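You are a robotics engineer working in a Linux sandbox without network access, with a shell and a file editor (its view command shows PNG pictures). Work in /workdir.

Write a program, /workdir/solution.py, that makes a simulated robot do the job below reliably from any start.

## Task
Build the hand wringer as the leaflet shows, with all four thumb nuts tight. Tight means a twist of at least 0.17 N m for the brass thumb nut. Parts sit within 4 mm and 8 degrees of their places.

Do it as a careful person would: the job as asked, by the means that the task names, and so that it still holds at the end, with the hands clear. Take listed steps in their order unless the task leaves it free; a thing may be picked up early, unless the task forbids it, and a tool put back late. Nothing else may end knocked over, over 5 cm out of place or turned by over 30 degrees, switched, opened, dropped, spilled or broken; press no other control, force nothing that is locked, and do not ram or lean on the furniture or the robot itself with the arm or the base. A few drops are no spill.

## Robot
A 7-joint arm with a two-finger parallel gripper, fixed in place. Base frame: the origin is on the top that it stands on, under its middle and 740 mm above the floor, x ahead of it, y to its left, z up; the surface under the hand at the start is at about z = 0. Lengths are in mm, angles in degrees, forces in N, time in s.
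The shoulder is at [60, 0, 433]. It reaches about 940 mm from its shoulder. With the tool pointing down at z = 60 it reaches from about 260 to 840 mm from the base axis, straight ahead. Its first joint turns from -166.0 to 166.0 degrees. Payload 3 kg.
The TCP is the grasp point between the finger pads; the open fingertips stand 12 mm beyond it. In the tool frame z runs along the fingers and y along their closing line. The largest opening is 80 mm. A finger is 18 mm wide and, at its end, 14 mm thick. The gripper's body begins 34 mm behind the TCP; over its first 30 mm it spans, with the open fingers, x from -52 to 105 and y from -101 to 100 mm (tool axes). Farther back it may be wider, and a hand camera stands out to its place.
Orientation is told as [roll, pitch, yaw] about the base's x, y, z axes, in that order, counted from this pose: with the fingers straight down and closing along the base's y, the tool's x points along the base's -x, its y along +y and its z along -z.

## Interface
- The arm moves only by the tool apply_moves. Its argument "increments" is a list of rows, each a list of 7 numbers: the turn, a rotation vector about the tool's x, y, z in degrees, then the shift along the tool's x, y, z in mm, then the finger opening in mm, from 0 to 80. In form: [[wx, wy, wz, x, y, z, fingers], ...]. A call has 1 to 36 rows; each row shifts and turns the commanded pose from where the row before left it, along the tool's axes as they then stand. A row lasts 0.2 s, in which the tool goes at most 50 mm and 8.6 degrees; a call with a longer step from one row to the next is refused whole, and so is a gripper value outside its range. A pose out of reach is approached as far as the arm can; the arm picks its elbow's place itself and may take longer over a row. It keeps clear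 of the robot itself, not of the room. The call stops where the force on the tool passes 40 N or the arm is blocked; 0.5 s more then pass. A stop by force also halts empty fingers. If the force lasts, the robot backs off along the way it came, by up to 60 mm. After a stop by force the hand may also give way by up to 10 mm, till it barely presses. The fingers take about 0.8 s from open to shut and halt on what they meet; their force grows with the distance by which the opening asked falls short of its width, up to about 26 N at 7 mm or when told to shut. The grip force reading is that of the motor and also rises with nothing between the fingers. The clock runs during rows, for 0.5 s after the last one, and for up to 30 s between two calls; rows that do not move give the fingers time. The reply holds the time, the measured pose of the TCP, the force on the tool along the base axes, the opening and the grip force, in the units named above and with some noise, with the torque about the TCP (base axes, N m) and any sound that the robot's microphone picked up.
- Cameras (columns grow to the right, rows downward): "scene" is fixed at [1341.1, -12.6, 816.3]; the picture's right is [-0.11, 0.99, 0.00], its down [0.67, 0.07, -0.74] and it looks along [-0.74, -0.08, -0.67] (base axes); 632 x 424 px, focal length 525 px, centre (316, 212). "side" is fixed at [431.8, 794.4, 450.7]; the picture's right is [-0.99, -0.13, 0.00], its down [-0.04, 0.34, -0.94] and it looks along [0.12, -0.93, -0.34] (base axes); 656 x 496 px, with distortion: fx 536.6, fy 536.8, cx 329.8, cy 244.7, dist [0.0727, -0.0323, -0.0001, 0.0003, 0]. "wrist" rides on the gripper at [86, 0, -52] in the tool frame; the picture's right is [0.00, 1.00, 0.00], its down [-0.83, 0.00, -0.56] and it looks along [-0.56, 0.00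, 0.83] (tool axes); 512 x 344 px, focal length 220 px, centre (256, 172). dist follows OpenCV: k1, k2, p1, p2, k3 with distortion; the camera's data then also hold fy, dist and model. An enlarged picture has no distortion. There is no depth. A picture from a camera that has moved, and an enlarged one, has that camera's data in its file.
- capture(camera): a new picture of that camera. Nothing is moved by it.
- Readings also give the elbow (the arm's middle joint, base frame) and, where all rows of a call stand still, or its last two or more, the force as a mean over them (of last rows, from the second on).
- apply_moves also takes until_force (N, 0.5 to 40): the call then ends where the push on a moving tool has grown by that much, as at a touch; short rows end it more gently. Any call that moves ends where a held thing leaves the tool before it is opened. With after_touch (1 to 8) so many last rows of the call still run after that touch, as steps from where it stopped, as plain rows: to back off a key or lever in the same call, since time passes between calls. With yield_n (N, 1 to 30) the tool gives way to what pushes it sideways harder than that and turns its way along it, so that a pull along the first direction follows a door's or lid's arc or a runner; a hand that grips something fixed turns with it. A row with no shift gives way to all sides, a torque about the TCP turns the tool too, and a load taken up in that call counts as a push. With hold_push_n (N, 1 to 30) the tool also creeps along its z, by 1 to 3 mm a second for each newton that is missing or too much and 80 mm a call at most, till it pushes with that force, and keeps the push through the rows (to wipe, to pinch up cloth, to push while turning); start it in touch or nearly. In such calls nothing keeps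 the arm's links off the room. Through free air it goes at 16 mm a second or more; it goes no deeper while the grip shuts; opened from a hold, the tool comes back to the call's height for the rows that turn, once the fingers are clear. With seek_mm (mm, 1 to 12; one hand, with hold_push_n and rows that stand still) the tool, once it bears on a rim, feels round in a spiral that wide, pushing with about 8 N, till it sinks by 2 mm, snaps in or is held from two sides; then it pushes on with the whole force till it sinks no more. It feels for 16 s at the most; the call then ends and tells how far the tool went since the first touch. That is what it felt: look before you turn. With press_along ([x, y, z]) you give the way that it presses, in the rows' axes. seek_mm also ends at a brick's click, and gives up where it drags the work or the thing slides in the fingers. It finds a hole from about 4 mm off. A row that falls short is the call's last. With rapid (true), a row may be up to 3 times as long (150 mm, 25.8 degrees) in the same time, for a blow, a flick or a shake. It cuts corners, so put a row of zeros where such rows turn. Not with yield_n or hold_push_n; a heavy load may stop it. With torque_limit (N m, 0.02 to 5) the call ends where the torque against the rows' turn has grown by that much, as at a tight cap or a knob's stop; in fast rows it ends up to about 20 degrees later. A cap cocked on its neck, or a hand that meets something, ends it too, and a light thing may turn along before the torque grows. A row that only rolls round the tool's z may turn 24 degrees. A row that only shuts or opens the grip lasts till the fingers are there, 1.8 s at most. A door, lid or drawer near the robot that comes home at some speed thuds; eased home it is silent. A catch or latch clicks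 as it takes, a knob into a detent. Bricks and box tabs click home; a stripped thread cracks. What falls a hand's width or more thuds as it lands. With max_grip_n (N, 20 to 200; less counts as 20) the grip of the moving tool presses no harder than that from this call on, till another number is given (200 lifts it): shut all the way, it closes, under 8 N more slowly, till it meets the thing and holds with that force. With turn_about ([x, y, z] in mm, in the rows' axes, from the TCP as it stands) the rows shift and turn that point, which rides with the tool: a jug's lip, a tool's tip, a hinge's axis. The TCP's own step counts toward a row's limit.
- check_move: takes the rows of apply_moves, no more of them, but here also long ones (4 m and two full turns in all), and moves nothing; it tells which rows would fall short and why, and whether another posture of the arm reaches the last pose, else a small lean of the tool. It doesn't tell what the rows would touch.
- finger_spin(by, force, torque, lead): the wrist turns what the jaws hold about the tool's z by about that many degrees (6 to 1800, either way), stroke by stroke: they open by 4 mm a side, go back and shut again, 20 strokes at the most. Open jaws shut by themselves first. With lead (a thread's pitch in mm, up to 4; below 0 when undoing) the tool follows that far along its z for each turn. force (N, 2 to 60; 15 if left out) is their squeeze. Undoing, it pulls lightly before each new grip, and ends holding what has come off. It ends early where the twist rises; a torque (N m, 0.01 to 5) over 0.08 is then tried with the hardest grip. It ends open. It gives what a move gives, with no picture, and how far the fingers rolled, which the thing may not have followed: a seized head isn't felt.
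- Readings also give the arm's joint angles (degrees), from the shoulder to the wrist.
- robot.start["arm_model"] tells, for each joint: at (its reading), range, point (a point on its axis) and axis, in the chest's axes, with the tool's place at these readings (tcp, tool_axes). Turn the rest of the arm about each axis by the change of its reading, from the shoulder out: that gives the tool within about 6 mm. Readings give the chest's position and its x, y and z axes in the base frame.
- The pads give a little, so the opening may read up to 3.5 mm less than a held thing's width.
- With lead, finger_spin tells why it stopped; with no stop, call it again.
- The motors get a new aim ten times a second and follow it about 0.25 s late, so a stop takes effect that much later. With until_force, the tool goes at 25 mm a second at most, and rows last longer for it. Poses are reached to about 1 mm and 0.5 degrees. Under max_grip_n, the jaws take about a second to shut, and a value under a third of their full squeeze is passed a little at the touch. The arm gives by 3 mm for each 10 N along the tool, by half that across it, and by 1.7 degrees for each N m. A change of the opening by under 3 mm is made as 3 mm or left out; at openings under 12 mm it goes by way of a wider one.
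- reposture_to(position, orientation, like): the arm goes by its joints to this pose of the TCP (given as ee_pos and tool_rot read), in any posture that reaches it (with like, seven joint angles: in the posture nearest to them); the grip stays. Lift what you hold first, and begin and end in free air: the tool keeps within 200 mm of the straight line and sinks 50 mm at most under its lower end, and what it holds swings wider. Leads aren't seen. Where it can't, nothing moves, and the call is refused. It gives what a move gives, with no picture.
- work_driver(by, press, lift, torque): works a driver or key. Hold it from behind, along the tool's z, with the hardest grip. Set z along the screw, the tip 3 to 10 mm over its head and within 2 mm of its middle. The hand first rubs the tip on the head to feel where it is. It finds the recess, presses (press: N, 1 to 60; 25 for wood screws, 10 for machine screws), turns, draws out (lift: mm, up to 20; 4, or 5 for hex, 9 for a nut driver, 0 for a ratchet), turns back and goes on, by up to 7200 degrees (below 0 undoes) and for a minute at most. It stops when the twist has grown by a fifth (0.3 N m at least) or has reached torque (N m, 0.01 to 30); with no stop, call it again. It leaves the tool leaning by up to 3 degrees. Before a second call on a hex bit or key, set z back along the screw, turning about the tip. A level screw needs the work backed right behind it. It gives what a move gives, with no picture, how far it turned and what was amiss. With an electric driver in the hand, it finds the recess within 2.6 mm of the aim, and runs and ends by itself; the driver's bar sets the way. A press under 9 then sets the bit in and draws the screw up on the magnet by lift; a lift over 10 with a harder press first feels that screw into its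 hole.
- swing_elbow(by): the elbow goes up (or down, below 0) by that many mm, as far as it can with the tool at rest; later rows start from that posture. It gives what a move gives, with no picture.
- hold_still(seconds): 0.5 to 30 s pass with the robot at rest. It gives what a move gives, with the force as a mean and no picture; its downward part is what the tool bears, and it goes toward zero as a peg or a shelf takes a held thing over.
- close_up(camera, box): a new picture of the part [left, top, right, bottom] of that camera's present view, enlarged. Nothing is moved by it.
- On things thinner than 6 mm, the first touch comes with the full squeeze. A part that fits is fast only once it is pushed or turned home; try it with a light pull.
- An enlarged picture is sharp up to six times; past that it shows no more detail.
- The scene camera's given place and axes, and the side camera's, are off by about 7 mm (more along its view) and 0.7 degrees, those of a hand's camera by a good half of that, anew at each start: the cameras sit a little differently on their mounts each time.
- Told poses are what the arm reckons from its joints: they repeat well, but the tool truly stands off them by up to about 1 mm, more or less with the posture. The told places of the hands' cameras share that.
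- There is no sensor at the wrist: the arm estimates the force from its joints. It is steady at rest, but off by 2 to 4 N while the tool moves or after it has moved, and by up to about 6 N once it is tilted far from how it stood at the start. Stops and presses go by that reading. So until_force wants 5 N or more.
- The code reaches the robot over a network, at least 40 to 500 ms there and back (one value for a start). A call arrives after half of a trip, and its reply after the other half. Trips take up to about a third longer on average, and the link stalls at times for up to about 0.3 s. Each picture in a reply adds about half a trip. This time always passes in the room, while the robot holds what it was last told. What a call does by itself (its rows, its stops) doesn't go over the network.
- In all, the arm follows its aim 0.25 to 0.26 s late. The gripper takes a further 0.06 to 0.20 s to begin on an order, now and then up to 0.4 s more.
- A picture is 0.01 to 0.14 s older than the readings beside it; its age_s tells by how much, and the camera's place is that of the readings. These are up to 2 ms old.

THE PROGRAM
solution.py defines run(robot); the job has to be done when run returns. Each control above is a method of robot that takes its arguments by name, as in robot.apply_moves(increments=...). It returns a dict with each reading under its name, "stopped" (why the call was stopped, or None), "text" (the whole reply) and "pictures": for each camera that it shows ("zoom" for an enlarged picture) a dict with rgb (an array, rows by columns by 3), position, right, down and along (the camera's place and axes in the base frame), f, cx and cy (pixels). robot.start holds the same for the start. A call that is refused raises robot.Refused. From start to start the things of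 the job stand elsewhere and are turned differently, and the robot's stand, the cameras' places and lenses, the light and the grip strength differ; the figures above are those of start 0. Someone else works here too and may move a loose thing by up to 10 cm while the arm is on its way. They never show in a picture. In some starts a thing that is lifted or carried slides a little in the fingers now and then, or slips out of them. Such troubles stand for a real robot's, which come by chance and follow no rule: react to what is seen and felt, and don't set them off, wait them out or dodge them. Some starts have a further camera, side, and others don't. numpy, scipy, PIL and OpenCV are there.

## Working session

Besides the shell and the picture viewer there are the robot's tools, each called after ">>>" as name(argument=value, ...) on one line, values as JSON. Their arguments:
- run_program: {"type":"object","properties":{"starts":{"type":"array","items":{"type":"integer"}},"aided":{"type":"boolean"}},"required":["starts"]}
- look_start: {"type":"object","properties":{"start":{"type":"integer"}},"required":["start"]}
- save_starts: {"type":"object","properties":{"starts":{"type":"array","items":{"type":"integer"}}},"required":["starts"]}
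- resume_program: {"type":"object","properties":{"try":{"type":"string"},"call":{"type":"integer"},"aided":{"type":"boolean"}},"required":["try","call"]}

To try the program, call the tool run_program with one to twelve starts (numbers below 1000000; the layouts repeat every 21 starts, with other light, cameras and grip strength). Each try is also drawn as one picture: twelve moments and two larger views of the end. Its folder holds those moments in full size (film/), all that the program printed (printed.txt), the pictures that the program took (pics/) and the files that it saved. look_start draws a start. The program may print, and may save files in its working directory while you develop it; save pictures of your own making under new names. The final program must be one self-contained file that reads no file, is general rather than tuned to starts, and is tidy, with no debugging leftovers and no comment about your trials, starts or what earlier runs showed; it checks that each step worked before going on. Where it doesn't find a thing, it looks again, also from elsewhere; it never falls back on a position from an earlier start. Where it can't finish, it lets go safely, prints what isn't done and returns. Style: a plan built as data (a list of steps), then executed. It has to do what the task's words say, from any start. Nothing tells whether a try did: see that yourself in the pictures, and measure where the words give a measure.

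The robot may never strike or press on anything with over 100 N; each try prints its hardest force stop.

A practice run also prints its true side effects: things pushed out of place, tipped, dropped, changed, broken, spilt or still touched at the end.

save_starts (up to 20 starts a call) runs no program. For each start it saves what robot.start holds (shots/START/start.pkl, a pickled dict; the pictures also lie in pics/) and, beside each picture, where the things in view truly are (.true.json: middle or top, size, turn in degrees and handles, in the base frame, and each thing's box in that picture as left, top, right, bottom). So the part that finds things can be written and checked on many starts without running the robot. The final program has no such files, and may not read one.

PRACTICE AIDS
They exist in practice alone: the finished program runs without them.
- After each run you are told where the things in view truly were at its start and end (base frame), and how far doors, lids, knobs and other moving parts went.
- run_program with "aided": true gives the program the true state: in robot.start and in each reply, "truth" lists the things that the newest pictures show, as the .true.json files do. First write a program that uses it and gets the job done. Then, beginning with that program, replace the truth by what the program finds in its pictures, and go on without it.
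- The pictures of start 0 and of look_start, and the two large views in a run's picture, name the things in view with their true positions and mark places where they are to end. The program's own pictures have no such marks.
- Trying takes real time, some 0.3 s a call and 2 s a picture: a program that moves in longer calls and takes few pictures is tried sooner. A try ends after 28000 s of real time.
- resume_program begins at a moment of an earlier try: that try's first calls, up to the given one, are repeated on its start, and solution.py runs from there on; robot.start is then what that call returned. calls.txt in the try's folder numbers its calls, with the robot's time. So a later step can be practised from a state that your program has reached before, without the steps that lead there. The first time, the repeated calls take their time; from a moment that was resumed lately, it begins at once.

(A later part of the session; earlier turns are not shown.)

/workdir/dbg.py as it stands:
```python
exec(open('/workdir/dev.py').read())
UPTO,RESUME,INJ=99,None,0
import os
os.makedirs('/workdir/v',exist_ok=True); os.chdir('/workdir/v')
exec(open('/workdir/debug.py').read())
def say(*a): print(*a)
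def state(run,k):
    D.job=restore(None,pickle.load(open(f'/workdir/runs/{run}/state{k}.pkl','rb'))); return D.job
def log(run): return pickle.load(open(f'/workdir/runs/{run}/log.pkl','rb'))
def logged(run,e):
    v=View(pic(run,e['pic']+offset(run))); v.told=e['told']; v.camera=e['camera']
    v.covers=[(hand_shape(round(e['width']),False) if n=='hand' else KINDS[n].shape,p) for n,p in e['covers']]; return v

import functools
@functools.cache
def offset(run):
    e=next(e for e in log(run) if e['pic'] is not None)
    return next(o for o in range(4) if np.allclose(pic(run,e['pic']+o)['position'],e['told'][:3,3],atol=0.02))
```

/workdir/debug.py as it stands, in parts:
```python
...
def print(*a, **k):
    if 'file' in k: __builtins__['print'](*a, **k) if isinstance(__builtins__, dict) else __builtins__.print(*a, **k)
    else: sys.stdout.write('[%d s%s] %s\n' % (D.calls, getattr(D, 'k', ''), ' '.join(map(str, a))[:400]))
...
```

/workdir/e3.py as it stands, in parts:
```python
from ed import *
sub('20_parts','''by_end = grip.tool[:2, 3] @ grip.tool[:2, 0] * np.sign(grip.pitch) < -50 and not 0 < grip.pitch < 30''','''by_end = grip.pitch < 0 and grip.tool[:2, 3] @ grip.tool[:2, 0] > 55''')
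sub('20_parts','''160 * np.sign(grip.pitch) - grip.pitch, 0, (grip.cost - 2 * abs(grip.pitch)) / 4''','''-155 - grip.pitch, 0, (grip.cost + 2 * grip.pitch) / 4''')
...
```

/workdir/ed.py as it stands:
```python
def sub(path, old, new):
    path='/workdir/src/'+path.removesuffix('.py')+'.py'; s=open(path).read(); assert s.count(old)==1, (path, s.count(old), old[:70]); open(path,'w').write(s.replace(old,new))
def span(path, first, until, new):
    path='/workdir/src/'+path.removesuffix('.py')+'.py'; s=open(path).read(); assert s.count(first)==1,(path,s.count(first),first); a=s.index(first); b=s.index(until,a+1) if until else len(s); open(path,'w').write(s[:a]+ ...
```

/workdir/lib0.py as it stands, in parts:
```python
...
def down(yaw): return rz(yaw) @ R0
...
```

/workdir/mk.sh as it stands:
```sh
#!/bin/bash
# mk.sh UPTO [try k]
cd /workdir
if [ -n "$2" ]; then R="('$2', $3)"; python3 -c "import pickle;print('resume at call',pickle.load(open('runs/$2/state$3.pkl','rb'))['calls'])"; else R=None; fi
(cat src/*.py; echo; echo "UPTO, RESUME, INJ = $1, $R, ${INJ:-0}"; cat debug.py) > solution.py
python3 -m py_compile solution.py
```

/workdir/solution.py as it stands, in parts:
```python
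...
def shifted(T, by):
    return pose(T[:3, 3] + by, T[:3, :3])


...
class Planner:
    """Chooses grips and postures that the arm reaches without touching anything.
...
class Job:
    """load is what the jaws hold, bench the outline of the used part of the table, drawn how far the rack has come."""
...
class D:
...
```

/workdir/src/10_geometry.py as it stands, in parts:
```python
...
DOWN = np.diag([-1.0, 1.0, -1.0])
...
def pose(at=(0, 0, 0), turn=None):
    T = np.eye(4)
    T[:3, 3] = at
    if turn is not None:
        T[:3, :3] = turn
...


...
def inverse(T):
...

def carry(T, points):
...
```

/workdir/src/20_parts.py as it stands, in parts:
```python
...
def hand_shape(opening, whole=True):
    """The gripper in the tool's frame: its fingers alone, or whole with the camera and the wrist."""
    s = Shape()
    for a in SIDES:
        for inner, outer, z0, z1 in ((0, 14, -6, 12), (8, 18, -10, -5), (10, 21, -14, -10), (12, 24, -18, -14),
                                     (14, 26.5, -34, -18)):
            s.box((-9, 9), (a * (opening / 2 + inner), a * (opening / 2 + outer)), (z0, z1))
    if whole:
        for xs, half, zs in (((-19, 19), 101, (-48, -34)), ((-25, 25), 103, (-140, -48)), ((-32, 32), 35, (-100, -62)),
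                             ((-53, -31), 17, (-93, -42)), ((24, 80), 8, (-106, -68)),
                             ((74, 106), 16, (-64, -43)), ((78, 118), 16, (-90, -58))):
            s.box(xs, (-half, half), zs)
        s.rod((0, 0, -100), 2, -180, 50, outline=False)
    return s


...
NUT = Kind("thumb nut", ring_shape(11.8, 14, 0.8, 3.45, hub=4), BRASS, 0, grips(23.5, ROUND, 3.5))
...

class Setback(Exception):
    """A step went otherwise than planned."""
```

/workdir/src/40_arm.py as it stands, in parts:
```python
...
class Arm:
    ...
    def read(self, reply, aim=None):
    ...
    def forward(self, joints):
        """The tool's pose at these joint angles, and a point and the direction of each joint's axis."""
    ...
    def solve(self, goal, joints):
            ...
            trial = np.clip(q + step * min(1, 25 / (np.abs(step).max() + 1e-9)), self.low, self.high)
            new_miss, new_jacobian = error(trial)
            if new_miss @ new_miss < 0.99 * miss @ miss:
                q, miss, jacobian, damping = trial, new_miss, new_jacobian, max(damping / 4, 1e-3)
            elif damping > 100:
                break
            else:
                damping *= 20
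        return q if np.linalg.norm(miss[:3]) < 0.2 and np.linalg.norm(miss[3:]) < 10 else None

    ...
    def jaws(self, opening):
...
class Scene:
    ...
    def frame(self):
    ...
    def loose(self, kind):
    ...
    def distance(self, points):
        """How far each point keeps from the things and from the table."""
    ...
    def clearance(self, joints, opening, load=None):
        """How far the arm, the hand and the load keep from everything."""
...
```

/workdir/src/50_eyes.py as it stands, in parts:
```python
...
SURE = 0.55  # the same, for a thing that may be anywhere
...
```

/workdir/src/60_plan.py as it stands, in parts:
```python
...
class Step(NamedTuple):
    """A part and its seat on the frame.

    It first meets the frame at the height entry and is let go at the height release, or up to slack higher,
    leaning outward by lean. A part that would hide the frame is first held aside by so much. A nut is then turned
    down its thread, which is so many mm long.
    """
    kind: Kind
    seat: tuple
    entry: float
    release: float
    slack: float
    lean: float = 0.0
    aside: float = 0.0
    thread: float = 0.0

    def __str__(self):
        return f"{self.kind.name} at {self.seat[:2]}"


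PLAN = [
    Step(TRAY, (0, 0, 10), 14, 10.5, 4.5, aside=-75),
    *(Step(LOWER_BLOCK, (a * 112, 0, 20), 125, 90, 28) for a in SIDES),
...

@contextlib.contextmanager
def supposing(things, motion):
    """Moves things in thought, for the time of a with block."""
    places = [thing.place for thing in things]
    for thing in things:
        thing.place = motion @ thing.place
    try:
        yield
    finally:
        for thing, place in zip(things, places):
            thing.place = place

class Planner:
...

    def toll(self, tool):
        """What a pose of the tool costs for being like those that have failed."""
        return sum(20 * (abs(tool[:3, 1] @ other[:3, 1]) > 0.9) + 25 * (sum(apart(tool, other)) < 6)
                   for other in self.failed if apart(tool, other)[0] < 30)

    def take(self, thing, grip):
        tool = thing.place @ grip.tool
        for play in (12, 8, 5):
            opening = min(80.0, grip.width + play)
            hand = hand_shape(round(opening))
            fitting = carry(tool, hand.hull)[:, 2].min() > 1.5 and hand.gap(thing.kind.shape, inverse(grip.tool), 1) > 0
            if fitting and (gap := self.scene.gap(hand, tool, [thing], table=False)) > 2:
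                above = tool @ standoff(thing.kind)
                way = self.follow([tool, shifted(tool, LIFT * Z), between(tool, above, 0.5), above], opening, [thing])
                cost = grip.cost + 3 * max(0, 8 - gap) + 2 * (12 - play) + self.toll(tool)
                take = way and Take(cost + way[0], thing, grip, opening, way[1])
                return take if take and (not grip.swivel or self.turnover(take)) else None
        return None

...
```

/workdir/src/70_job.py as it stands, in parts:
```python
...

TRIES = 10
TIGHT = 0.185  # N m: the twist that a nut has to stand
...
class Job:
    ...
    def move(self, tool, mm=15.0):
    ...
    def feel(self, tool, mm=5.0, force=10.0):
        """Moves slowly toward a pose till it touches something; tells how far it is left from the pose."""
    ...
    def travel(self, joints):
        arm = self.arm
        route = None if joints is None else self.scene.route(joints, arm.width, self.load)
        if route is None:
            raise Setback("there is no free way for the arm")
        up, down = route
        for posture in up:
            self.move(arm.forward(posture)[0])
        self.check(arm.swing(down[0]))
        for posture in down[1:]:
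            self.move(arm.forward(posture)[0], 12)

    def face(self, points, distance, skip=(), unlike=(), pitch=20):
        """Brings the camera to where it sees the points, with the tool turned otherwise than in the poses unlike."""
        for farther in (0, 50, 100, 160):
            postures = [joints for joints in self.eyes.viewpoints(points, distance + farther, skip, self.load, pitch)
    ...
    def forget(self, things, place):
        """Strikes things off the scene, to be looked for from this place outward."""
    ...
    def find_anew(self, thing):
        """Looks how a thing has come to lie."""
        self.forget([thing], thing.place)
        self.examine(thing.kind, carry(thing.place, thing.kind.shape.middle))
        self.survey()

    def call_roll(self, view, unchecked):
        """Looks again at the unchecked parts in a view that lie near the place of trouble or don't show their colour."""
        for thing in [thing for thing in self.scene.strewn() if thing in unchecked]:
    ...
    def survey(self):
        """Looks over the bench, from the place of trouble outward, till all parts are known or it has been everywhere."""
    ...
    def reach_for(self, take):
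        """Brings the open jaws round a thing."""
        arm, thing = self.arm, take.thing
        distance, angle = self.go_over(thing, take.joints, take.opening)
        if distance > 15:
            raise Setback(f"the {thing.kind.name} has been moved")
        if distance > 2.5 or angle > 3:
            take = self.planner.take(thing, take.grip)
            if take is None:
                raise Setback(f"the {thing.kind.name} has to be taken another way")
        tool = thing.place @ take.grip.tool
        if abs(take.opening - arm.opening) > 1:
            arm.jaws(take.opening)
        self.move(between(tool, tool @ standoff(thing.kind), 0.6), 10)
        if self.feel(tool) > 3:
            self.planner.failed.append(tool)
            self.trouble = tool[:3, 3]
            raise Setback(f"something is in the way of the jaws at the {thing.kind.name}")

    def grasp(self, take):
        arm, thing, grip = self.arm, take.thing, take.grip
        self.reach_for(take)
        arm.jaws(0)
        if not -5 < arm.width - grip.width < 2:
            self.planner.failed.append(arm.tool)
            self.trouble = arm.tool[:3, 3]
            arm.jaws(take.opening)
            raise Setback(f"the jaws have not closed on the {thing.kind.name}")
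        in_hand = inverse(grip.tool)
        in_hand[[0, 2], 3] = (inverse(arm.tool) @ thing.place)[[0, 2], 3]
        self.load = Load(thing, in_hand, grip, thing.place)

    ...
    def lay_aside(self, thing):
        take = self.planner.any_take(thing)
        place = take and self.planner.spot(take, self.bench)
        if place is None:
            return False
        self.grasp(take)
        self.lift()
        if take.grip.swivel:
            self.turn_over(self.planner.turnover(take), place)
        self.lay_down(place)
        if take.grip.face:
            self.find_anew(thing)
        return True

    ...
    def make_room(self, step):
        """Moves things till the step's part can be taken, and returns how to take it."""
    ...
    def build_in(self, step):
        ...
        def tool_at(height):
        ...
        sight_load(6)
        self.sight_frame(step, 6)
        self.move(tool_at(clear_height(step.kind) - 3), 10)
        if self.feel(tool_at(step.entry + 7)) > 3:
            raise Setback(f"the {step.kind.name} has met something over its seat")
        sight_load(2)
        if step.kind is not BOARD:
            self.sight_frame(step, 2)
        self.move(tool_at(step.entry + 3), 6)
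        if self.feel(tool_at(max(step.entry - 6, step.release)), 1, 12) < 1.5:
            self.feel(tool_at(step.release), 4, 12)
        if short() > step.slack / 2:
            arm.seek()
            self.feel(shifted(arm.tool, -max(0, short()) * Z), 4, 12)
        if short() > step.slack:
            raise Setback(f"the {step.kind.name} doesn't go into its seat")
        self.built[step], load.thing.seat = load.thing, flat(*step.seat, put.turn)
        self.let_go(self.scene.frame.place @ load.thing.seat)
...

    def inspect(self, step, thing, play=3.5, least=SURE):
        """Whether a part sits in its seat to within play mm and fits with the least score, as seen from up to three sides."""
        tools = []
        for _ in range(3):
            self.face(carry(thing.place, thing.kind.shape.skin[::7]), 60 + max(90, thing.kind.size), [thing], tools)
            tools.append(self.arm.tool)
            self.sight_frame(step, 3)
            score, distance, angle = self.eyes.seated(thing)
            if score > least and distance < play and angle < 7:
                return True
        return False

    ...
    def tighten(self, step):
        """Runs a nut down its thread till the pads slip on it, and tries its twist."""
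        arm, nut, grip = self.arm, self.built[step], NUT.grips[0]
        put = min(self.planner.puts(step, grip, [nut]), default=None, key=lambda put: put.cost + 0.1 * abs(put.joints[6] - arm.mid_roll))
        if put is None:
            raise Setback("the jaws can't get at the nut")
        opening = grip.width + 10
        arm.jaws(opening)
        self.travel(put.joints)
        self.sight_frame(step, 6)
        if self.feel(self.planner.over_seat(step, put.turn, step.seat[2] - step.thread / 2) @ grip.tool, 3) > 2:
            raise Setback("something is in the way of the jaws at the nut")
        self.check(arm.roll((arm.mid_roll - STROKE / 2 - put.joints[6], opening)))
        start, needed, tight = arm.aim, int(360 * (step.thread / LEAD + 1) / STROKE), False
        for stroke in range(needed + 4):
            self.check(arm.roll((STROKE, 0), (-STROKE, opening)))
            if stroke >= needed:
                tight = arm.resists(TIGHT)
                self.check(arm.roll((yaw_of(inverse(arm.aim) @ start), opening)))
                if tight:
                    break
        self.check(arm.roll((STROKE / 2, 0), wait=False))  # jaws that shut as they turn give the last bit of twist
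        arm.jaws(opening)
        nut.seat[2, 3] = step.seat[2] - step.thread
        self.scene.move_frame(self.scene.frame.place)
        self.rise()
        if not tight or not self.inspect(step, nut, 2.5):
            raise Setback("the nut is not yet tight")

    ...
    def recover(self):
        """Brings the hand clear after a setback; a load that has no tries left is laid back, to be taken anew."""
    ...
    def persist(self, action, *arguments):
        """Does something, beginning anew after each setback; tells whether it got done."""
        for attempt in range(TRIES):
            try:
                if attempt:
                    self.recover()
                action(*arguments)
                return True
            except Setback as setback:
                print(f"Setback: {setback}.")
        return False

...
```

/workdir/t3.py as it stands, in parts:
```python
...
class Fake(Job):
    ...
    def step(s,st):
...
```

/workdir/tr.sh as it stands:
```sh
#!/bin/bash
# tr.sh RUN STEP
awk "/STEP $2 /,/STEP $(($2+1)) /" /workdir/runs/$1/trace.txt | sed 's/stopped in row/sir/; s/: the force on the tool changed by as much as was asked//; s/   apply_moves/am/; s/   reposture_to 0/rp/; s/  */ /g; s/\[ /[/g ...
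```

```bash
cd /workdir; export OMP_NUM_THREADS=1 OPENBLAS_NUM_THREADS=1; sed -n 95,254p src/10_geometry.py; tail -5 runs/067_start135/printed.txt; grep -n "^673\| 673" runs/067_start135/calls.txt | head -3
```

```text
    def __init__(self, step=1.5):
        self.step = step
        self.boxes, self.rods, self.outlined = [], [], []
        self.points, self.tangents = np.zeros((0, 3)), np.zeros((0, 3))

    def _add(self, points, tangents):
        self.points = np.vstack([self.points, points])
        self.tangents = np.vstack([self.tangents, np.broadcast_to(tangents, points.shape)])

    def _along(self, a, b):
        length = np.linalg.norm(b - a)
        count = int(np.clip(length / self.step, 1, 10 + length / (4 * self.step)))
        return a + np.outer((np.arange(count) + 0.75) / (count + 0.5), b - a), (b - a) / length

    def line(self, a, b):
        self._add(*self._along(np.array(a, float), np.array(b, float)))

    def rectangle(self, x0, x1, y0, y1, z):
        corners = [(x0, y0, z), (x1, y0, z), (x1, y1, z), (x0, y1, z)]
        for k in range(4):
            self.line(corners[k - 1], corners[k])

    def circle(self, centre, radius, axis=2):
        angle = np.linspace(0, 2 * np.pi, max(16, int(2 * np.pi * radius / self.step)), endpoint=False)
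        u, v = np.eye(3)[(axis + 1) % 3], np.eye(3)[(axis + 2) % 3]
        cos, sin = np.cos(angle)[:, None], np.sin(angle)[:, None]
        self._add(np.array(centre) + radius * (cos * u + sin * v), cos * v - sin * u)

    def box(self, xs, ys, zs, top=False, uprights=False):
        self.boxes.append(np.sort([xs, ys, zs], axis=1).T.astype(float))
        if top:
            self.rectangle(*xs, *ys, zs[1])
        if uprights:
            for x in xs:
                for y in ys:
                    self.line((x, y, zs[0]), (x, y, zs[1]))

    def bar(self, xs, ys, zs, inset, drop):
        """A box whose upper and lower edges are chamfered."""
        (x0, x1), (y0, y1) = sorted(xs), sorted(ys)
        self.box(xs, ys, (zs[0] + drop, zs[1] - drop), top=True, uprights=True)
        self.box((x0 + inset, x1 - inset), (y0 + inset, y1 - inset), zs, top=True)
        self.rectangle(x0, x1, y0, y1, zs[0] + drop)
        self.rectangle(x0 + inset, x1 - inset, y0 + inset, y1 - inset, zs[0])

    def rod(self, start, axis, length, radius, outline=True):
        """A cylinder that runs from start along one of the body's axes."""
        rod = (np.array(start, float) + min(length, 0) * np.eye(3)[axis], axis, abs(length), radius)
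        self.rods.append(rod)
        if outline:
            self.outlined.append(rod)

    def skin(self):
        """Points spread over the body's surfaces."""
        def spread(low, high):
            return np.linspace(low, high, int(np.clip((high - low) / 3.5 + 2, 2, 36)))

        points = []
        for low, high in self.boxes:
            grid = np.stack(np.meshgrid(*map(spread, low, high)), -1).reshape(-1, 3)
            points.append(grid[((grid == low) | (grid == high)).any(1)])
        for start, axis, length, radius in self.rods:
            u, v, w = np.roll(np.eye(3), -axis - 1, 0)
            angle = spread(0, 2 * np.pi * radius)[:, None] / radius
            ring = radius * (np.cos(angle) * u + np.sin(angle) * v)
            points += [start + ring + h * w for h in spread(0, length)]
            points += [start + ring / 2 + h * w for h in (0, length)]
        return np.vstack(points)

    def hull(self):
        """The points at which the body stands out farthest."""
        return self.skin[ConvexHull(self.skin).vertices]

    def core(self):
        """Points inside the body."""
        points = np.random.default_rng(0).uniform(self.corners[0], self.corners[-1], (6000, 3))
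        return points[self.distance(points) < -1][:400]

    def corners(self):
        """The corners of the box round the whole body."""
        return np.array(list(itertools.product(*zip(self.skin.min(0), self.skin.max(0)))))

    @property
    def middle(self):
        """The point of the body's z axis at half its height."""
        return self.corners.mean(0) * Z

    def edges(self, eye):
        """Edge points and their directions, with the outlines of the rods as seen from eye."""
        points, tangents = [self.points], [self.tangents]
        for start, axis, length, radius in self.outlined:
            e = np.eye(3)[axis]
            u = (eye - start) * (1 - e)
            distance = max(np.linalg.norm(u), 1e-6)
            cos = min(radius / distance, 1.0)
            for side in (-1, 1):
                a = start + radius / distance * (cos * u + side * np.sqrt(1 - cos * cos) * np.cross(e, u))
                line, tangent = self._along(a, a + length * e)
                points.append(line)
                tangents.append(np.broadcast_to(tangent, line.shape))
        return np.vstack(points), np.vstack(tangents)

    def hides(self, points, eye, slack=0.25):
        """Which of the points this body covers, seen from eye; both in the body's frame."""
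        way = eye - points
        way = np.where(np.abs(way) < 1e-9, 1e-9, way)
        hidden = np.zeros(len(points), bool)
        for low, high in self.boxes:
            a, b = (low + slack - points) / way, (high - slack - points) / way
            hidden |= np.maximum(np.minimum(a, b).max(1), 0) < np.minimum(np.maximum(a, b).min(1), 1)
        for start, axis, length, radius in self.rods:
            across = np.arange(3) != axis
            p, w = (points - start)[:, across], way[:, across]
            ww, pw = (w * w).sum(1), (p * w).sum(1)
            square = pw * pw - ww * ((p * p).sum(1) - (radius - slack) ** 2)
            root = np.sqrt(np.maximum(square, 0))
            a = (start[axis] + slack - points[:, axis]) / way[:, axis]
            b = a + (length - 2 * slack) / way[:, axis]
            enter = np.maximum(np.maximum(np.minimum(a, b), (-pw - root) / ww), 0)
            hidden |= (square > 0) & (enter < np.minimum(np.minimum(np.maximum(a, b), (root - pw) / ww), 1))
        return hidden

    def solids(self):
        """Boxes and rods alike: the order of their axes, their middles, their half sizes and their radii."""
        solids = [((0, 1, 2), (low + high) / 2, (high - low) / 2, 0) for low, high in self.boxes]
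        for start, axis, length, radius in self.rods:
            order = np.roll((0, 1, 2), -axis - 1)
            solids.append((order, start[order] + length / 2 * Z, length / 2 * Z, radius))
        order, *sizes = map(np.array, zip(*solids))
        return order.T, *(size.T[..., None].astype(np.float32) for size in sizes)

    def distance(self, points):
        """The signed distance of each point from the body."""
        def join(a, b):
            return np.sqrt(np.maximum(a, 0) ** 2 + np.maximum(b, 0) ** 2) + np.minimum(np.maximum(a, b), 0)

        order, middles, halves, radii = self.solids
        u, v, w = np.abs(points.T.astype(np.float32)[order] - middles) - halves
        return join(join(u, v) - radii, w).min(0)

    def patches(self):
        """The skin in patches that reach 14 mm from their middles: the middles, and the patch of each point."""
        cells, patch = np.unique(np.round(self.skin / 16), axis=0, return_inverse=True)
        return 16 * cells, patch.ravel()

    def gap(self, other, place, most):
        """How far another body at this place in the body's frame keeps from it, up to most."""
        corners = carry(place, other.corners)
        if (corners.max(0) < self.corners[0] - most).any() or (corners.min(0) > self.corners[-1] + most).any():
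            return most
        middles, patch = other.patches
        rough = self.distance(carry(place, middles))
        near = rough - 14 < min(most, rough.min() + 14)
        return self.distance(carry(place, other.skin[near[patch]])).min(initial=most)
[626 s13] Setback: the thumb nut has slipped out of the jaws.
[673 s13] Setback: the arm was stopped: stopped in row 13: the force on the tool passed its limit at 40 N (the readings are from after the stop); the commanded pose is now the measured one.
[698 s13] Setback: the thumb nut has slipped out of the jaws.
[995 s16] DONE
[995 s16] calls 995 real 1688
673:673 1191.2 s apply_moves
```

```bash
cd /workdir; export OMP_NUM_THREADS=1 OPENBLAS_NUM_THREADS=1; cat > q9.py <<'E'
exec(open('/workdir/dbg.py').read())
job=state('067_start135',13); arm=job.arm
def tl(p,r): return pose(p, Rotation.from_euler("xyz", r, degrees=True).as_matrix() @ DOWN)
for t in (tl([311.9,-155.7,72.1],[0.3,40,40.6]),tl([311.9,-155.7,67],[0.3,40,40.6]),tl([311.7,-155.,67],[-0.3,39.5,40.1])):
    print()
    for x in job.scene.things:
        pts=carry(inverse(t)@x.place,x.kind.shape.skin); d=hand_shape(36).distance(pts)
        if d.min()<15: print(x.kind.name, d.min().round(1), 'in tool',pts[d.argmin()].round(1),'in frame',carry(inverse(job.scene.frame.place)@t,pts[d.argmin()]).round(1))
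print([(x.kind.name,None if x.seat is None else x.seat[:3,3].round(1)) for x in job.scene.things if x.kind is NUT])
E
python3 q9.py; grep "frame pic" runs/067_start135/trace.txt | awk -F'[][]' '$2>=590 && $2<=780' | cut -c1-100
```

```text
[594 s] 
[594 s] frame 6.4 in tool [ -31.4  -81.8 -128.9] in frame [112.  27. 150.]
[594 s] yoke 9.1 in tool [ -34.1  -90.6 -111.7] in frame [103.2  35.9 135.1]
[594 s] 
[594 s] frame 3.1 in tool [ -28.1  -81.8 -132.8] in frame [112.  27. 150.]
[594 s] yoke 5.8 in tool [ -30.8  -90.6 -115.6] in frame [103.2  35.9 135.1]
[594 s] 
[594 s] frame 4.6 in tool [ -29.6  -82.9 -131.9] in frame [112.  27. 150.]
[594 s] yoke 7.2 in tool [ -32.2  -91.6 -114.7] in frame [103.1  35.9 135.1]
[594 s] [('thumb nut', array([-112. ,  -25. ,  135.2])), ('thumb nut', array([112. , -25. , 135.2])), ('thumb nut', None), ('thumb nut', None)]
[593] fit 201 frame pic 137 score 0.62 at [ 539.07 -217.5     0.31] yaw 130.0 d [-0.28  0.05  0.31] 
```

```bash
cd /workdir; ./tr.sh 067_start129 11 | awk -F'[][]' '$2>=678 && $2<=728' | grep -B1 " T" | cut -c1-200; echo;  ./tr.sh 067_start129 14 | awk -F'[][]' '$2>=898 && $2<=915' | grep -B1 " T" | cut -c1-200
```

```text
[680] am 1 t1180 [586. 179.5 153.8] [0.1 -0.3 -169. ] F [0.9 2.1 -0.6] w 23.2 g 23.8 q [-8 32 24 124 -27 30 -154] 
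[682] am 8 t1183 [586.4 179.5 153.8] [0.1 -0.2 178.5] F [1.5 0.1 -1.2] T-0.230 w 22.9 g 23.9 q [-5 32 22 124 -24 29 -143] sir 6: the torque grew by the amount asked 
--
[686] am 1 t1194 [586.4 179.5 153.8] [0. -0.2 -168.8] F [0.3 0.5 1. ] w 23.2 g 24.2 q [-9 33 26 124 -28 30 -153] 
[688] am 8 t1197 [586.4 179.4 153.7] [0.1 -0.2 -178.9] F [0.7 1.1 -0.4] T-0.250 w 22.9 g 24.0 q [-7 32 24 124 -26 29 -144] sir 5: the torque grew by the amount asked 
--
[692] am 1 t1208 [585.9 179.4 153.7] [0.1 -0.2 -168.5] F [1.2 1.3 -1.6] w 23.2 g 24.3 q [-9 33 26 124 -28 30 -153] 
[694] am 8 t1212 [586.1 179.4 153.6] [0.1 -0.1 174.8] F [-0.1 0.8 -0.2] T-0.040 w 22.9 g 23.9 q [-6 32 23 124 -25 29 -138] sir 8: the torque grew by the amount asked 
--
[698] am 1 t1222 [586.3 179.6 153.5] [-0.1 -0.1 -169.1] F [-0.2 1.4 0.3] w 23.2 g 24.3 q [-9 33 26 124 -28 30 -153] 
[700] am 8 t1226 [586.4 179.5 153.4] [0.1 -0.1 178.2] F [1.5 -0.3 -1.2] T-0.250 w 22.9 g 23.6 q [-7 32 24 124 -26 29 -141] sir 6: the torque grew by the amount asked 
--
[724] am 1 t1316 [586.7 179.8 153.5] [0.1 0.2 -168.9] F [-0.3 2.5 -0.7] w 23.2 g 24.4 q [-8 32 25 124 -28 29 -153] 
[726] am 8 t1319 [586.8 179.7 153.5] [0.2 0.4 -174.9] F [-0.9 0.1 0.5] T-0.450 w 23.2 g 24.4 q [-5 32 22 124 -25 28 -149] sir 3: the torque grew by the amount asked 
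[727] twist True -0.45 -0.27 g 24.1

[899] am 1 t1722 [359.8 147.2 153.7] [0. 0. -161.4] F [1.2 2.1 0.7] w 22.9 g 23.7 q [-5 9 23 165 -30 7 -151] 
[901] am 8 t1726 [359.3 146.9 153.6] [0.1 0. 174.9] F [1.4 0.3 1.7] T0.060 w 22.9 g 24.0 q [1 9 19 165 -26 7 -130] 
--
[905] am 1 t1737 [358.8 146.8 153.8] [0.1 -0.2 -161.6] F [1.6 0.3 0. ] w 22.9 g 24.2 q [-5 9 23 165 -30 8 -151] 
[907] am 8 t1741 [358.8 146.8 153.7] [0.1 -0.2 174.5] F [1.2 1.1 0.6] T0.010 w 22.9 g 23.9 q [0 9 20 165 -25 7 -130] 
--
[911] am 1 t1752 [359.1 146.8 154. ] [0.1 -0.3 -161.7] F [2.1 0.8 0.6] w 22.9 g 24.0 q [-6 9 24 165 -30 8 -151] 
[913] am 8 t1754 [359. 146.8 154. ] [0.1 -0.3 -162. ] F [0.6 2. -0.2] T-0.160 w 22.9 g 24.0 q [-6 9 24 165 -30 8 -150] sir 2: the torque grew by the amount asked 
[914] twist True -0.16 -0.06 g 23.8
```

```bash
cd /workdir; cat sl.py; python3 sl.py 60 | tail -50
```

```text
import re,glob,collections,numpy as np,sys
seen=set();starts=collections.defaultdict(int)
for f in sorted(glob.glob('runs/0[3-9]*_*/trace.txt')):
    if int(f[5:8])<int(sys.argv[1]): continue
    L=open(f).read().split('\n'); fr=None; inj=False; out=[]; grab=None
    for i,l in enumerate(L):
        m=re.search(r'fit \d+ frame .* at \[\s*(\S+)\s+(\S+)',l)
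        if m: fr=np.array([float(m[1]),float(m[2])])
        m=re.search(r'(apply_moves|reposture_to) (\d+) (\S*) t(\d+) \[\s*(\S+)\s+(\S+)\s+([^\s\]]+)',l)
        if m:
            last=(m[1][0],int(m[4]),np.array([float(m[k]) for k in (5,6,7)]))
            if m[3]=='25': grab=last
        if 'INJECT' in l: inj=True
        m=re.search('SETBACK the (.*) has slipped',l)
        if m:
            if not inj and grab and fr is not None: out.append('%s %s dt%d z%d f%d%s'%(m[1].split()[-1][:5],last[0],last[1]-grab[1],last[2][2],np.linalg.norm(last[2][:2]-fr),'!'*int(np.linalg.norm(last[2][:2]-fr)<140 and last[2][2]>100)))
            inj=False
    if out: print(f[5:-10],' | '.join(out))
062_start114 block a dt3 z197 f319 | block a dt2 z169 f242 | nut a dt1 z51 f258 | nut a dt1 z116 f260 | board a dt3 z167 f188
062_start118 tray a dt7 z232 f14! | yoke a dt3 z202 f247 | board a dt3 z164 f137! | board a dt0 z45 f222
062_start121 tray a dt0 z36 f478 | block a dt0 z44 f353 | block a dt1 z82 f352 | nut a dt2 z142 f231 | nut a dt12 z29 f212 | nut a dt1 z48 f223 | nut a dt3 z158 f257
067_start129 block a dt14 z65 f210 | nut r dt5 z199 f114!
067_start132 block a dt2 z151 f244 | block a dt5 z116 f233
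067_start133 rolle r dt7 z277 f122!
067_start135 tray a dt0 z38 f384 | nut a dt0 z46 f163 | nut a dt1 z92 f141 | nut a dt23 z69 f256
```

```bash
cd /workdir; cat > e10.py <<'E'
from ed import *
sub('40_arm',"np.linalg.norm(miss[:3]) < 0.2 and","np.linalg.norm(miss[:3]) < 0.8 and")
sub('20_parts',"((-25, 25), 103, (-140, -48)), ((-32, 32), 35, (-100, -62)),\n                             ((-53, -31), 17, (-93, -42)), ((24, 80), 8, (-106, -68)),",
 "((-25, 25), 103, (-115, -48)), ((-30, 30), 103, (-140, -115)),\n                             ((-32, 32), 35, (-100, -62)), ((-53, -31), 17, (-93, -42)), ((24, 80), 8, (-106, -68)),")
sub('20_parts','''class Setback(Exception):
    """A step went otherwise than planned."""''','''class Setback(Exception):
    """A step went otherwise than planned; that uses up so many of its tries."""
    tries = 1


class Lost(Setback):
    """A search of the whole bench has not turned up a part."""
    tries = 3''')
sub('60_plan','''    It first meets the frame at the height entry and is let go at the height release, or up to slack higher,
    leaning outward by lean. A part that would hide the frame is first held aside by so much. A nut is then turned
    down its thread, which is so many mm long.
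''','''    It first meets the frame at the height entry and is let go at the height release, or up to slack higher,
    leaning outward by lean; it then has to be seen within play of its seat. A part that would hide the frame is first
    held aside by so much. A nut is then turned down its thread, which is so many mm long.
''')
sub('60_plan',"    thread: float = 0.0\n","    thread: float = 0.0\n    play: float = 3.5\n")
sub('60_plan',"4.5, aside=-75)","4.5, aside=-75, play=2)")
sub('60_plan','''        tool = thing.place @ grip.tool
        for play in (12, 8, 5):''','''        tool = thing.place @ grip.tool
        toll = self.toll(tool)
        for play in (12, 8, 5) if toll < 90 else ():''')
sub('60_plan',"2 * (12 - play) + self.toll(tool)","2 * (12 - play) + toll")
sub('70_job','''        for posture in down[1:]:
            self.move(arm.forward(posture)[0], 12)
''','''        for posture in down[1:]:
            if self.scene.clearance(posture, arm.width, self.load) > 9:
                self.move(arm.forward(posture)[0], 12)
            elif self.feel(arm.forward(posture)[0], force=15) > 4:
                raise Setback("something is in the arm's way")
''')
sub('70_job','''            self.planner.failed.append(tool)
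            self.trouble = tool[:3, 3]''','''            self.trouble = tool[:3, 3]''')
span('70_job',"    def grasp(self, take):","        in_hand = inverse(grip.tool)",'''    def grasp(self, take):
        arm, thing, grip = self.arm, take.thing, take.grip
        with self.planner.trying(take):
            self.reach_for(take)
            arm.jaws(0)
            if not -5 < arm.width - grip.width < 2:
                self.trouble = arm.tool[:3, 3]
                arm.jaws(take.opening)
                raise Setback(f"the jaws have not closed on the {thing.kind.name}")
''')
sub('60_plan','''    def toll(self, tool):''','''    @contextlib.contextmanager
    def trying(self, take):
        """Notes a grip as failed if the with block meets a setback."""
        tool = take.thing.place @ take.grip.tool
        try:
            yield
        except Setback:
            self.failed.append(tool)
            raise

    def toll(self, tool):''')
sub('70_job','''            self.forget([thing], thing.place)
        raise Setback(f"the arm can't get at''','''            self.forget([thing], thing.place)
        planner.failed.clear()
        raise Setback(f"the arm can't get at''')
sub('70_job','''        self.move(tool_at(step.entry + 3), 6)
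''','''        arm.aim = arm.tool  # so that the arm makes up for what it lags behind its aim
        self.move(tool_at(step.entry + 3), 6)
''')
sub('70_job','''    def inspect(self, step, thing, play=3.5, least=SURE):
        """Whether a part sits in its seat to within play mm and fits with the least score, as seen from up to three sides."""''','''    def inspect(self, step, thing, least=SURE):
        """Whether a part sits in its seat and fits with the least score, as seen from up to three sides."""''')
sub('70_job',"distance < play and","distance < step.play and")
sub('70_job',"self.inspect(step, nut, 2.5)","self.inspect(step._replace(play=2.5), nut)")
sub('70_job','''                self.survey()
            self.grasp(self.make_room(step))''','''                self.survey()
            if not self.scene.loose(step.kind):
                raise Lost(f"the {step.kind.name} is nowhere to be seen")
            self.grasp(self.make_room(step))''')
span('70_job',"        for attempt in range(TRIES):","        return False\n\n    def finish",'''        used = 0
        while used < TRIES:
            try:
                if used:
                    self.recover()
                action(*arguments)
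                return True
            except Setback as setback:
                print(f"Setback: {setback}.")
                used += setback.tries
''')
sub('70_job',"TRIES = 10","TRIES = 12")
E
python3 e10.py; cat ed.py; diff -r src src_bak12 | grep -c '^<'; sed -n '/def persist/,/def finish/p' src/70_job.py
```

```text
def sub(path, old, new):
    path='/workdir/src/'+path.removesuffix('.py')+'.py'; s=open(path).read(); assert s.count(old)==1, (path, s.count(old), old[:70]); open(path,'w').write(s.replace(old,new))
def span(path, first, until, new):
    path='/workdir/src/'+path.removesuffix('.py')+'.py'; s=open(path).read(); assert s.count(first)==1,(path,s.count(first),first); a=s.index(first); b=s.index(until,a+1) if until else len(s); open(path,'w').write(s[:a]+new+s[b:])
51
    def persist(self, action, *arguments):
        """Does something, beginning anew after each setback; tells whether it got done."""
        used = 0
        while used < TRIES:
            try:
                if used:
                    self.recover()
                action(*arguments)
                return True
            except Setback as setback:
                print(f"Setback: {setback}.")
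                used += setback.tries
        return False

    def finish(self):
```

```bash
cd /workdir; cat mkp.sh; cat > probe.py <<'E'
_os, _bi = Planner.over_seat, Job.build_in
D.off = None; D.first = True
def over_seat(self, step, turn, height):
    r = _os(self, step, turn, height)
    return r if D.off is None else shifted(r, self.scene.frame.place[:3, :3] @ D.off)
def build_in(self, step):
    if D.first:
        D.off = np.array([(3.2, 0, 0), (0, 3.2, 0), (-3.2, 0, 0), (0, -3.2, 0)][D.rng.integers(4)]); print('off', D.off)
    D.first = False
    try: _bi(self, step._replace(slack=20) if D.off is not None else step)
    finally:
        if D.off is not None and step._replace(slack=20) in self.built: self.built[step] = self.built.pop(step._replace(slack=20))
        D.off = None
Planner.over_seat, Job.build_in = over_seat, build_in
E
./mkp.sh 1; tail -20 solution.py | head -5
```

```text
#!/bin/bash
# mkp.sh UPTO [try k] : like mk.sh, with probe.py appended
cd /workdir; ./mk.sh "$@"; cat probe.py >> solution.py; python3 -m py_compile solution.py
            say('STEP', k, step, 'real %.0f' % (time.time() - t0))
            if not (job.persist(job.fit, step) and (not step.thread or job.persist(job.tighten, step))): print('GAVE UP'); job.persist(job.finish); break
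    except Exception:
        say(traceback.format_exc()); print(traceback.format_exc()[-300:])
    finally:
```

>>> run_program(starts=[127,1,15,6,9,20], aided=true)

```text
start 127: the program ran to its end; ended at 239 s after 143 calls; force stops 0; side effects: none; picture: runs/068_start127/film.png
truly, at the start (base frame, mm): wringer frame middle [524.0, 206.0, 75.0], turned 178.0 degrees; drip tray middle [133.0, 321.0, 7.0], turned -83.0 degrees; crank roller middle [839.0, 275.0, 40.0], turned -94.0 degrees; top roller middle [769.0, 309.0, 40.0], turned -94.0 degrees; lower block middle [372.0, 423.0, 7.0], turned 178.0 degrees; upper block middle [311.0, 328.0, 11.0], turned 160.0 degrees; rubber buffer middle [199.0, 303.0, 8.0], turned 154.0 degrees; cheek yoke middle [250.0, 257.0, 5.0], turned -93.0 degrees; feed board middle [580.0, 412.0, 5.0], turned -179.0 degrees; lower block middle [312.0, 385.0, 7.0], turned 156.0 degrees; upper block middle [262.0, 323.0, 11.0], turned -171.0 degrees; rubber buffer middle [223.0, 345.0, 8.0], turned 177.0 degrees; cheek yoke middle [335.0, 193.0, 5.0], turned -91.0 degrees; feed board middle [602.0, 336.0, 5.0], turned -178.0 degrees; brass thumb nut middle [374.0, 57.0, 7.0], turned 180.0 degrees; brass thumb nut middle [228.0, 173.0, 7.0], turned 168.0 degrees
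truly, at the end (base frame, mm): wringer frame middle [524.0, 206.0, 75.0], turned 178.0 degrees; drip tray middle [524.0, 206.0, 17.0], turned 178.0 degrees; crank roller middle [839.0, 275.0, 40.0], turned -94.0 degrees; top roller middle [769.0, 309.0, 40.0], turned -94.0 degrees; lower block middle [372.0, 423.0, 7.0], turned 178.0 degrees; upper block middle [311.0, 328.0, 11.0], turned 160.0 degrees; rubber buffer middle [199.0, 303.0, 8.0], turned 154.0 degrees; cheek yoke middle [250.0, 257.0, 5.0], turned -93.0 degrees; feed board middle [580.0, 412.0, 5.0], turned -179.0 degrees; lower block middle [312.0, 385.0, 7.0], turned 156.0 degrees; upper block middle [262.0, 323.0, 11.0], turned -171.0 degrees; rubber buffer middle [223.0, 345.0, 8.0], turned 177.0 degrees; cheek yoke middle [335.0, 193.0, 5.0], turned -91.0 degrees; feed board middle [557.0, 340.0, 5.0], turned 178.0 degrees; brass thumb nut middle [374.0, 57.0, 7.0], turned 180.0 degrees; brass thumb nut middle [228.0, 173.0, 7.0], turned 168.0 degrees
[65 s0] Setback: the feed board has slipped out of the jaws.
[100 s0] Setback: the jaws have not closed on the drip tray.
[122 s0] off [-3.2  0.   0. ]
[143 s1] calls 143 real 248

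start 1: the program ran to its end; ended at 446 s after 231 calls; force stops 0; side effects: none; picture: runs/068_start1/film.png
truly, at the start (base frame, mm): wringer frame middle [524.0, 206.0, 75.0], turned 178.0 degrees; drip tray middle [133.0, 321.0, 7.0], turned -83.0 degrees; crank roller middle [839.0, 275.0, 40.0], turned -94.0 degrees; top roller middle [769.0, 309.0, 40.0], turned -94.0 degrees; lower block middle [372.0, 423.0, 7.0], turned 178.0 degrees; upper block middle [311.0, 328.0, 11.0], turned 160.0 degrees; rubber buffer middle [199.0, 303.0, 8.0], turned 154.0 degrees; cheek yoke middle [250.0, 257.0, 5.0], turned -93.0 degrees; feed board middle [580.0, 412.0, 5.0], turned -179.0 degrees; lower block middle [312.0, 385.0, 7.0], turned 156.0 degrees; upper block middle [262.0, 323.0, 11.0], turned -171.0 degrees; rubber buffer middle [223.0, 345.0, 8.0], turned 177.0 degrees; cheek yoke middle [335.0, 193.0, 5.0], turned -91.0 degrees; feed board middle [602.0, 336.0, 5.0], turned -178.0 degrees; brass thumb nut middle [374.0, 57.0, 7.0], turned 180.0 degrees; brass thumb nut middle [228.0, 173.0, 7.0], turned 168.0 degrees
truly, at the end (base frame, mm): wringer frame middle [524.0, 206.0, 75.0], turned 178.0 degrees; drip tray middle [523.0, 205.0, 17.0], turned 178.0 degrees; crank roller middle [839.0, 275.0, 40.0], turned -94.0 degrees; top roller middle [769.0, 309.0, 40.0], turned -94.0 degrees; lower block middle [372.0, 423.0, 7.0], turned 178.0 degrees; upper block middle [311.0, 328.0, 11.0], turned 160.0 degrees; rubber buffer middle [199.0, 303.0, 8.0], turned 154.0 degrees; cheek yoke middle [250.0, 257.0, 5.0], turned -93.0 degrees; feed board middle [580.0, 412.0, 5.0], turned -179.0 degrees; lower block middle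 [312.0, 385.0, 7.0], turned 156.0 degrees; upper block middle [262.0, 323.0, 11.0], turned -171.0 degrees; rubber buffer middle [223.0, 345.0, 8.0], turned 177.0 degrees; cheek yoke middle [335.0, 193.0, 5.0], turned -91.0 degrees; feed board middle [558.0, 339.0, 5.0], turned 178.0 degrees; brass thumb nut middle [374.0, 57.0, 7.0], turned 180.0 degrees; brass thumb nut middle [228.0, 173.0, 7.0], turned 168.0 degrees
[79 s0] off [ 0.  -3.2  0. ]
[108 s0] Setback: the drip tray doesn't sit in its seat.
[171 s0] Setback: the jaws have not closed on the drip tray.
[231 s1] calls 231 real 376

start 15: the program ran to its end; ended at 182 s after 110 calls; force stops 0; side effects: none; picture: runs/068_start15/film.png
truly, at the start (base frame, mm): wringer frame middle [566.0, -245.0, 75.0], turned 136.0 degrees; drip tray middle [222.0, -5.0, 7.0], turned -116.0 degrees; crank roller middle [800.0, -413.0, 40.0], turned -140.0 degrees; top roller middle [775.0, -340.0, 40.0], turned -140.0 degrees; lower block middle [581.0, -93.0, 7.0], turned 141.0 degrees; upper block middle [499.0, -3.0, 11.0], turned 155.0 degrees; rubber buffer middle [358.0, 71.0, 8.0], turned 130.0 degrees; cheek yoke middle [442.0, -65.0, 5.0], turned -133.0 degrees; feed board middle [719.0, -137.0, 5.0], turned 139.0 degrees; lower block middle [535.0, 88.0, 7.0], turned 130.0 degrees; upper block middle [391.0, 18.0, 11.0], turned 136.0 degrees; rubber buffer middle [448.0, 154.0, 8.0], turned 112.0 degrees; cheek yoke middle [398.0, -107.0, 5.0], turned -138.0 degrees; feed board middle [671.0, -177.0, 5.0], turned 135.0 degrees; brass thumb nut middle [347.0, -43.0, 7.0], turned 140.0 degrees; brass thumb nut middle [356.0, -123.0, 7.0], turned 150.0 degrees
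truly, at the end (base frame, mm): wringer frame middle [566.0, -245.0, 75.0], turned 136.0 degrees; drip tray middle [570.0, -249.0, 20.0], turned 136.0 degrees; crank roller middle [800.0, -413.0, 40.0], turned -140.0 degrees; top roller middle [775.0, -340.0, 40.0], turned -140.0 degrees; lower block middle [581.0, -93.0, 7.0], turned 141.0 degrees; upper block middle [499.0, -3.0, 11.0], turned 155.0 degrees; rubber buffer middle [358.0, 71.0, 8.0], turned 130.0 degrees; cheek yoke middle [442.0, -65.0, 5.0], turned -133.0 degrees; feed board middle [719.0, -137.0, 5.0], turned 139.0 degrees; lower block middle [535.0, 88.0, 7.0], turned 130.0 degrees; upper block middle [391.0, 18.0, 11.0], turned 136.0 degrees; rubber buffer middle [448.0, 154.0, 8.0], turned 112.0 degrees; cheek yoke middle [398.0, -107.0, 5.0], turned -138.0 degrees; feed board middle [671.0, -177.0, 5.0], turned 135.0 degrees; brass thumb nut middle [347.0, -43.0, 7.0], turned 140.0 degrees; brass thumb nut middle [356.0, -123.0, 7.0], turned 150.0 degrees
[81 s0] off [-3.2  0.   0. ]
[110 s1] calls 110 real 217

start 6: the program ran to its end; ended at 398 s after 202 calls; force stops 0; side effects: none; picture: runs/068_start6/film.png
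truly, at the start (base frame, mm): wringer frame middle [517.0, -85.0, 75.0], turned -179.0 degrees; drip tray middle [180.0, -123.0, 7.0], turned -80.0 degrees; crank roller middle [881.0, -106.0, 40.0], turned -99.0 degrees; top roller middle [815.0, -67.0, 40.0], turned -99.0 degrees; lower block middle [386.0, 32.0, 7.0], turned -163.0 degrees; upper block middle [441.0, 137.0, 11.0], turned 178.0 degrees; rubber buffer middle [181.0, 22.0, 8.0], turned 169.0 degrees; cheek yoke middle [317.0, -29.0, 5.0], turned -61.0 degrees; feed board middle [603.0, 114.0, 5.0], turned 174.0 degrees; lower block middle [335.0, 129.0, 7.0], turned 170.0 degrees; upper block middle [275.0, 94.0, 11.0], turned 175.0 degrees; rubber buffer middle [281.0, 24.0, 8.0], turned 174.0 degrees; cheek yoke middle [295.0, -94.0, 5.0], turned -100.0 degrees; feed board middle [640.0, 41.0, 5.0], turned -174.0 degrees; brass thumb nut middle [345.0, -267.0, 7.0], turned 168.0 degrees; brass thumb nut middle [263.0, -171.0, 7.0], turned 156.0 degrees
truly, at the end (base frame, mm): wringer frame middle [517.0, -85.0, 75.0], turned -179.0 degrees; drip tray middle [517.0, -84.0, 17.0], turned 1.0 degrees; crank roller middle [881.0, -106.0, 40.0], turned -99.0 degrees; top roller middle [815.0, -67.0, 40.0], turned -99.0 degrees; lower block middle [386.0, 32.0, 7.0], turned -163.0 degrees; upper block middle [441.0, 137.0, 11.0], turned 178.0 degrees; rubber buffer middle [181.0, 22.0, 8.0], turned 169.0 degrees; cheek yoke middle [317.0, -29.0, 5.0], turned -61.0 degrees; feed board middle [603.0, 114.0, 5.0], turned 174.0 degrees; lower block middle [335.0, 129.0, 7.0], turned 170.0 degrees; upper block middle [275.0, 94.0, 11.0], turned 175.0 degrees; rubber buffer middle [281.0, 24.0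, 8.0], turned 174.0 degrees; cheek yoke middle [310.0, -194.0, 5.0], turned -44.0 degrees; feed board middle [640.0, 41.0, 5.0], turned -174.0 degrees; brass thumb nut middle [345.0, -267.0, 7.0], turned 168.0 degrees; brass thumb nut middle [263.0, -171.0, 7.0], turned 156.0 degrees
[100 s0] off [ 0.  -3.2  0. ]
[130 s0] Setback: the drip tray doesn't sit in its seat.
[202 s1] calls 202 real 332

start 9: the program ran to its end; ended at 131 s after 82 calls; force stops 0; side effects: none; picture: runs/068_start9/film.png
truly, at the start (base frame, mm): wringer frame middle [539.0, -217.0, 75.0], turned 130.0 degrees; drip tray middle [257.0, 42.0, 7.0], turned -116.0 degrees; crank roller middle [779.0, -488.0, 40.0], turned -118.0 degrees; top roller middle [729.0, -429.0, 40.0], turned -118.0 degrees; lower block middle [536.0, 26.0, 7.0], turned 135.0 degrees; upper block middle [462.0, -50.0, 11.0], turned 127.0 degrees; rubber buffer middle [435.0, 160.0, 8.0], turned 111.0 degrees; cheek yoke middle [401.0, -9.0, 5.0], turned -141.0 degrees; feed board middle [703.0, -127.0, 5.0], turned 137.0 degrees; lower block middle [461.0, 91.0, 7.0], turned 116.0 degrees; upper block middle [500.0, 51.0, 11.0], turned 138.0 degrees; rubber buffer middle [389.0, 108.0, 8.0], turned 111.0 degrees; cheek yoke middle [364.0, -81.0, 5.0], turned -149.0 degrees; feed board middle [671.0, -177.0, 5.0], turned 135.0 degrees; brass thumb nut middle [376.0, -230.0, 7.0], turned 157.0 degrees; brass thumb nut middle [304.0, -108.0, 7.0], turned 144.0 degrees
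truly, at the end (base frame, mm): wringer frame middle [539.0, -217.0, 75.0], turned 130.0 degrees; drip tray middle [538.0, -218.0, 17.0], turned 130.0 degrees; crank roller middle [779.0, -488.0, 40.0], turned -118.0 degrees; top roller middle [729.0, -429.0, 40.0], turned -118.0 degrees; lower block middle [536.0, 26.0, 7.0], turned 135.0 degrees; upper block middle [462.0, -50.0, 11.0], turned 127.0 degrees; rubber buffer middle [435.0, 160.0, 8.0], turned 111.0 degrees; cheek yoke middle [401.0, -9.0, 5.0], turned -141.0 degrees; feed board middle [703.0, -127.0, 5.0], turned 137.0 degrees; lower block middle [461.0, 91.0, 7.0], turned 116.0 degrees; upper block middle [500.0, 51.0, 11.0], turned 138.0 degrees; rubber buffer middle [389.0, 108.0, 8.0], turned 111.0 degrees; cheek yoke middle [364.0, -81.0, 5.0], turned -149.0 degrees; feed board middle [671.0, -177.0, 5.0], turned 135.0 degrees; brass thumb nut middle [376.0, -230.0, 7.0], turned 157.0 degrees; brass thumb nut middle [304.0, -108.0, 7.0], turned 144.0 degrees
[60 s0] off [-3.2  0.   0. ]
[82 s1] calls 82 real 151

start 20: the program ran to its end; ended at 221 s after 147 calls; force stops 0; side effects: none; picture: runs/068_start20/film.png
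truly, at the start (base frame, mm): wringer frame middle [550.0, -92.0, 75.0], turned -165.0 degrees; drip tray middle [180.0, -145.0, 7.0], turned -82.0 degrees; crank roller middle [863.0, -119.0, 40.0], turned -69.0 degrees; top roller middle [786.0, -117.0, 40.0], turned -69.0 degrees; lower block middle [364.0, 133.0, 7.0], turned -171.0 degrees; upper block middle [374.0, 43.0, 11.0], turned 179.0 degrees; rubber buffer middle [304.0, 143.0, 8.0], turned -166.0 degrees; cheek yoke middle [302.0, -31.0, 5.0], turned -88.0 degrees; feed board middle [690.0, 109.0, 5.0], turned 177.0 degrees; lower block middle [276.0, 96.0, 7.0], turned -176.0 degrees; upper block middle [302.0, 24.0, 11.0], turned -172.0 degrees; rubber buffer middle [211.0, -11.0, 8.0], turned 155.0 degrees; cheek yoke middle [295.0, -69.0, 5.0], turned -96.0 degrees; feed board middle [600.0, 49.0, 5.0], turned 180.0 degrees; brass thumb nut middle [320.0, -244.0, 7.0], turned 166.0 degrees; brass thumb nut middle [322.0, -150.0, 7.0], turned 175.0 degrees
truly, at the end (base frame, mm): wringer frame middle [550.0, -92.0, 75.0], turned -165.0 degrees; drip tray middle [550.0, -93.0, 17.0], turned 16.0 degrees; crank roller middle [863.0, -119.0, 40.0], turned -69.0 degrees; top roller middle [786.0, -117.0, 40.0], turned -69.0 degrees; lower block middle [364.0, 133.0, 7.0], turned -171.0 degrees; upper block middle [374.0, 43.0, 11.0], turned 179.0 degrees; rubber buffer middle [304.0, 143.0, 8.0], turned -166.0 degrees; cheek yoke middle [302.0, -31.0, 5.0], turned -88.0 degrees; feed board middle [690.0, 109.0, 5.0], turned 177.0 degrees; lower block middle [276.0, 96.0, 7.0], turned -176.0 degrees; upper block middle [302.0, 24.0, 11.0], turned -172.0 degrees; rubber buffer middle [211.0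, -11.0, 8.0], turned 155.0 degrees; cheek yoke middle [295.0, -69.0, 5.0], turned -96.0 degrees; feed board middle [600.0, 49.0, 5.0], turned 180.0 degrees; brass thumb nut middle [320.0, -244.0, 7.0], turned 166.0 degrees; brass thumb nut middle [322.0, -150.0, 7.0], turned 175.0 degrees
[61 s0] off [ 0.  -3.2  0. ]
[92 s0] Setback: the drip tray doesn't sit in its seat.
[147 s1] calls 147 real 233
```

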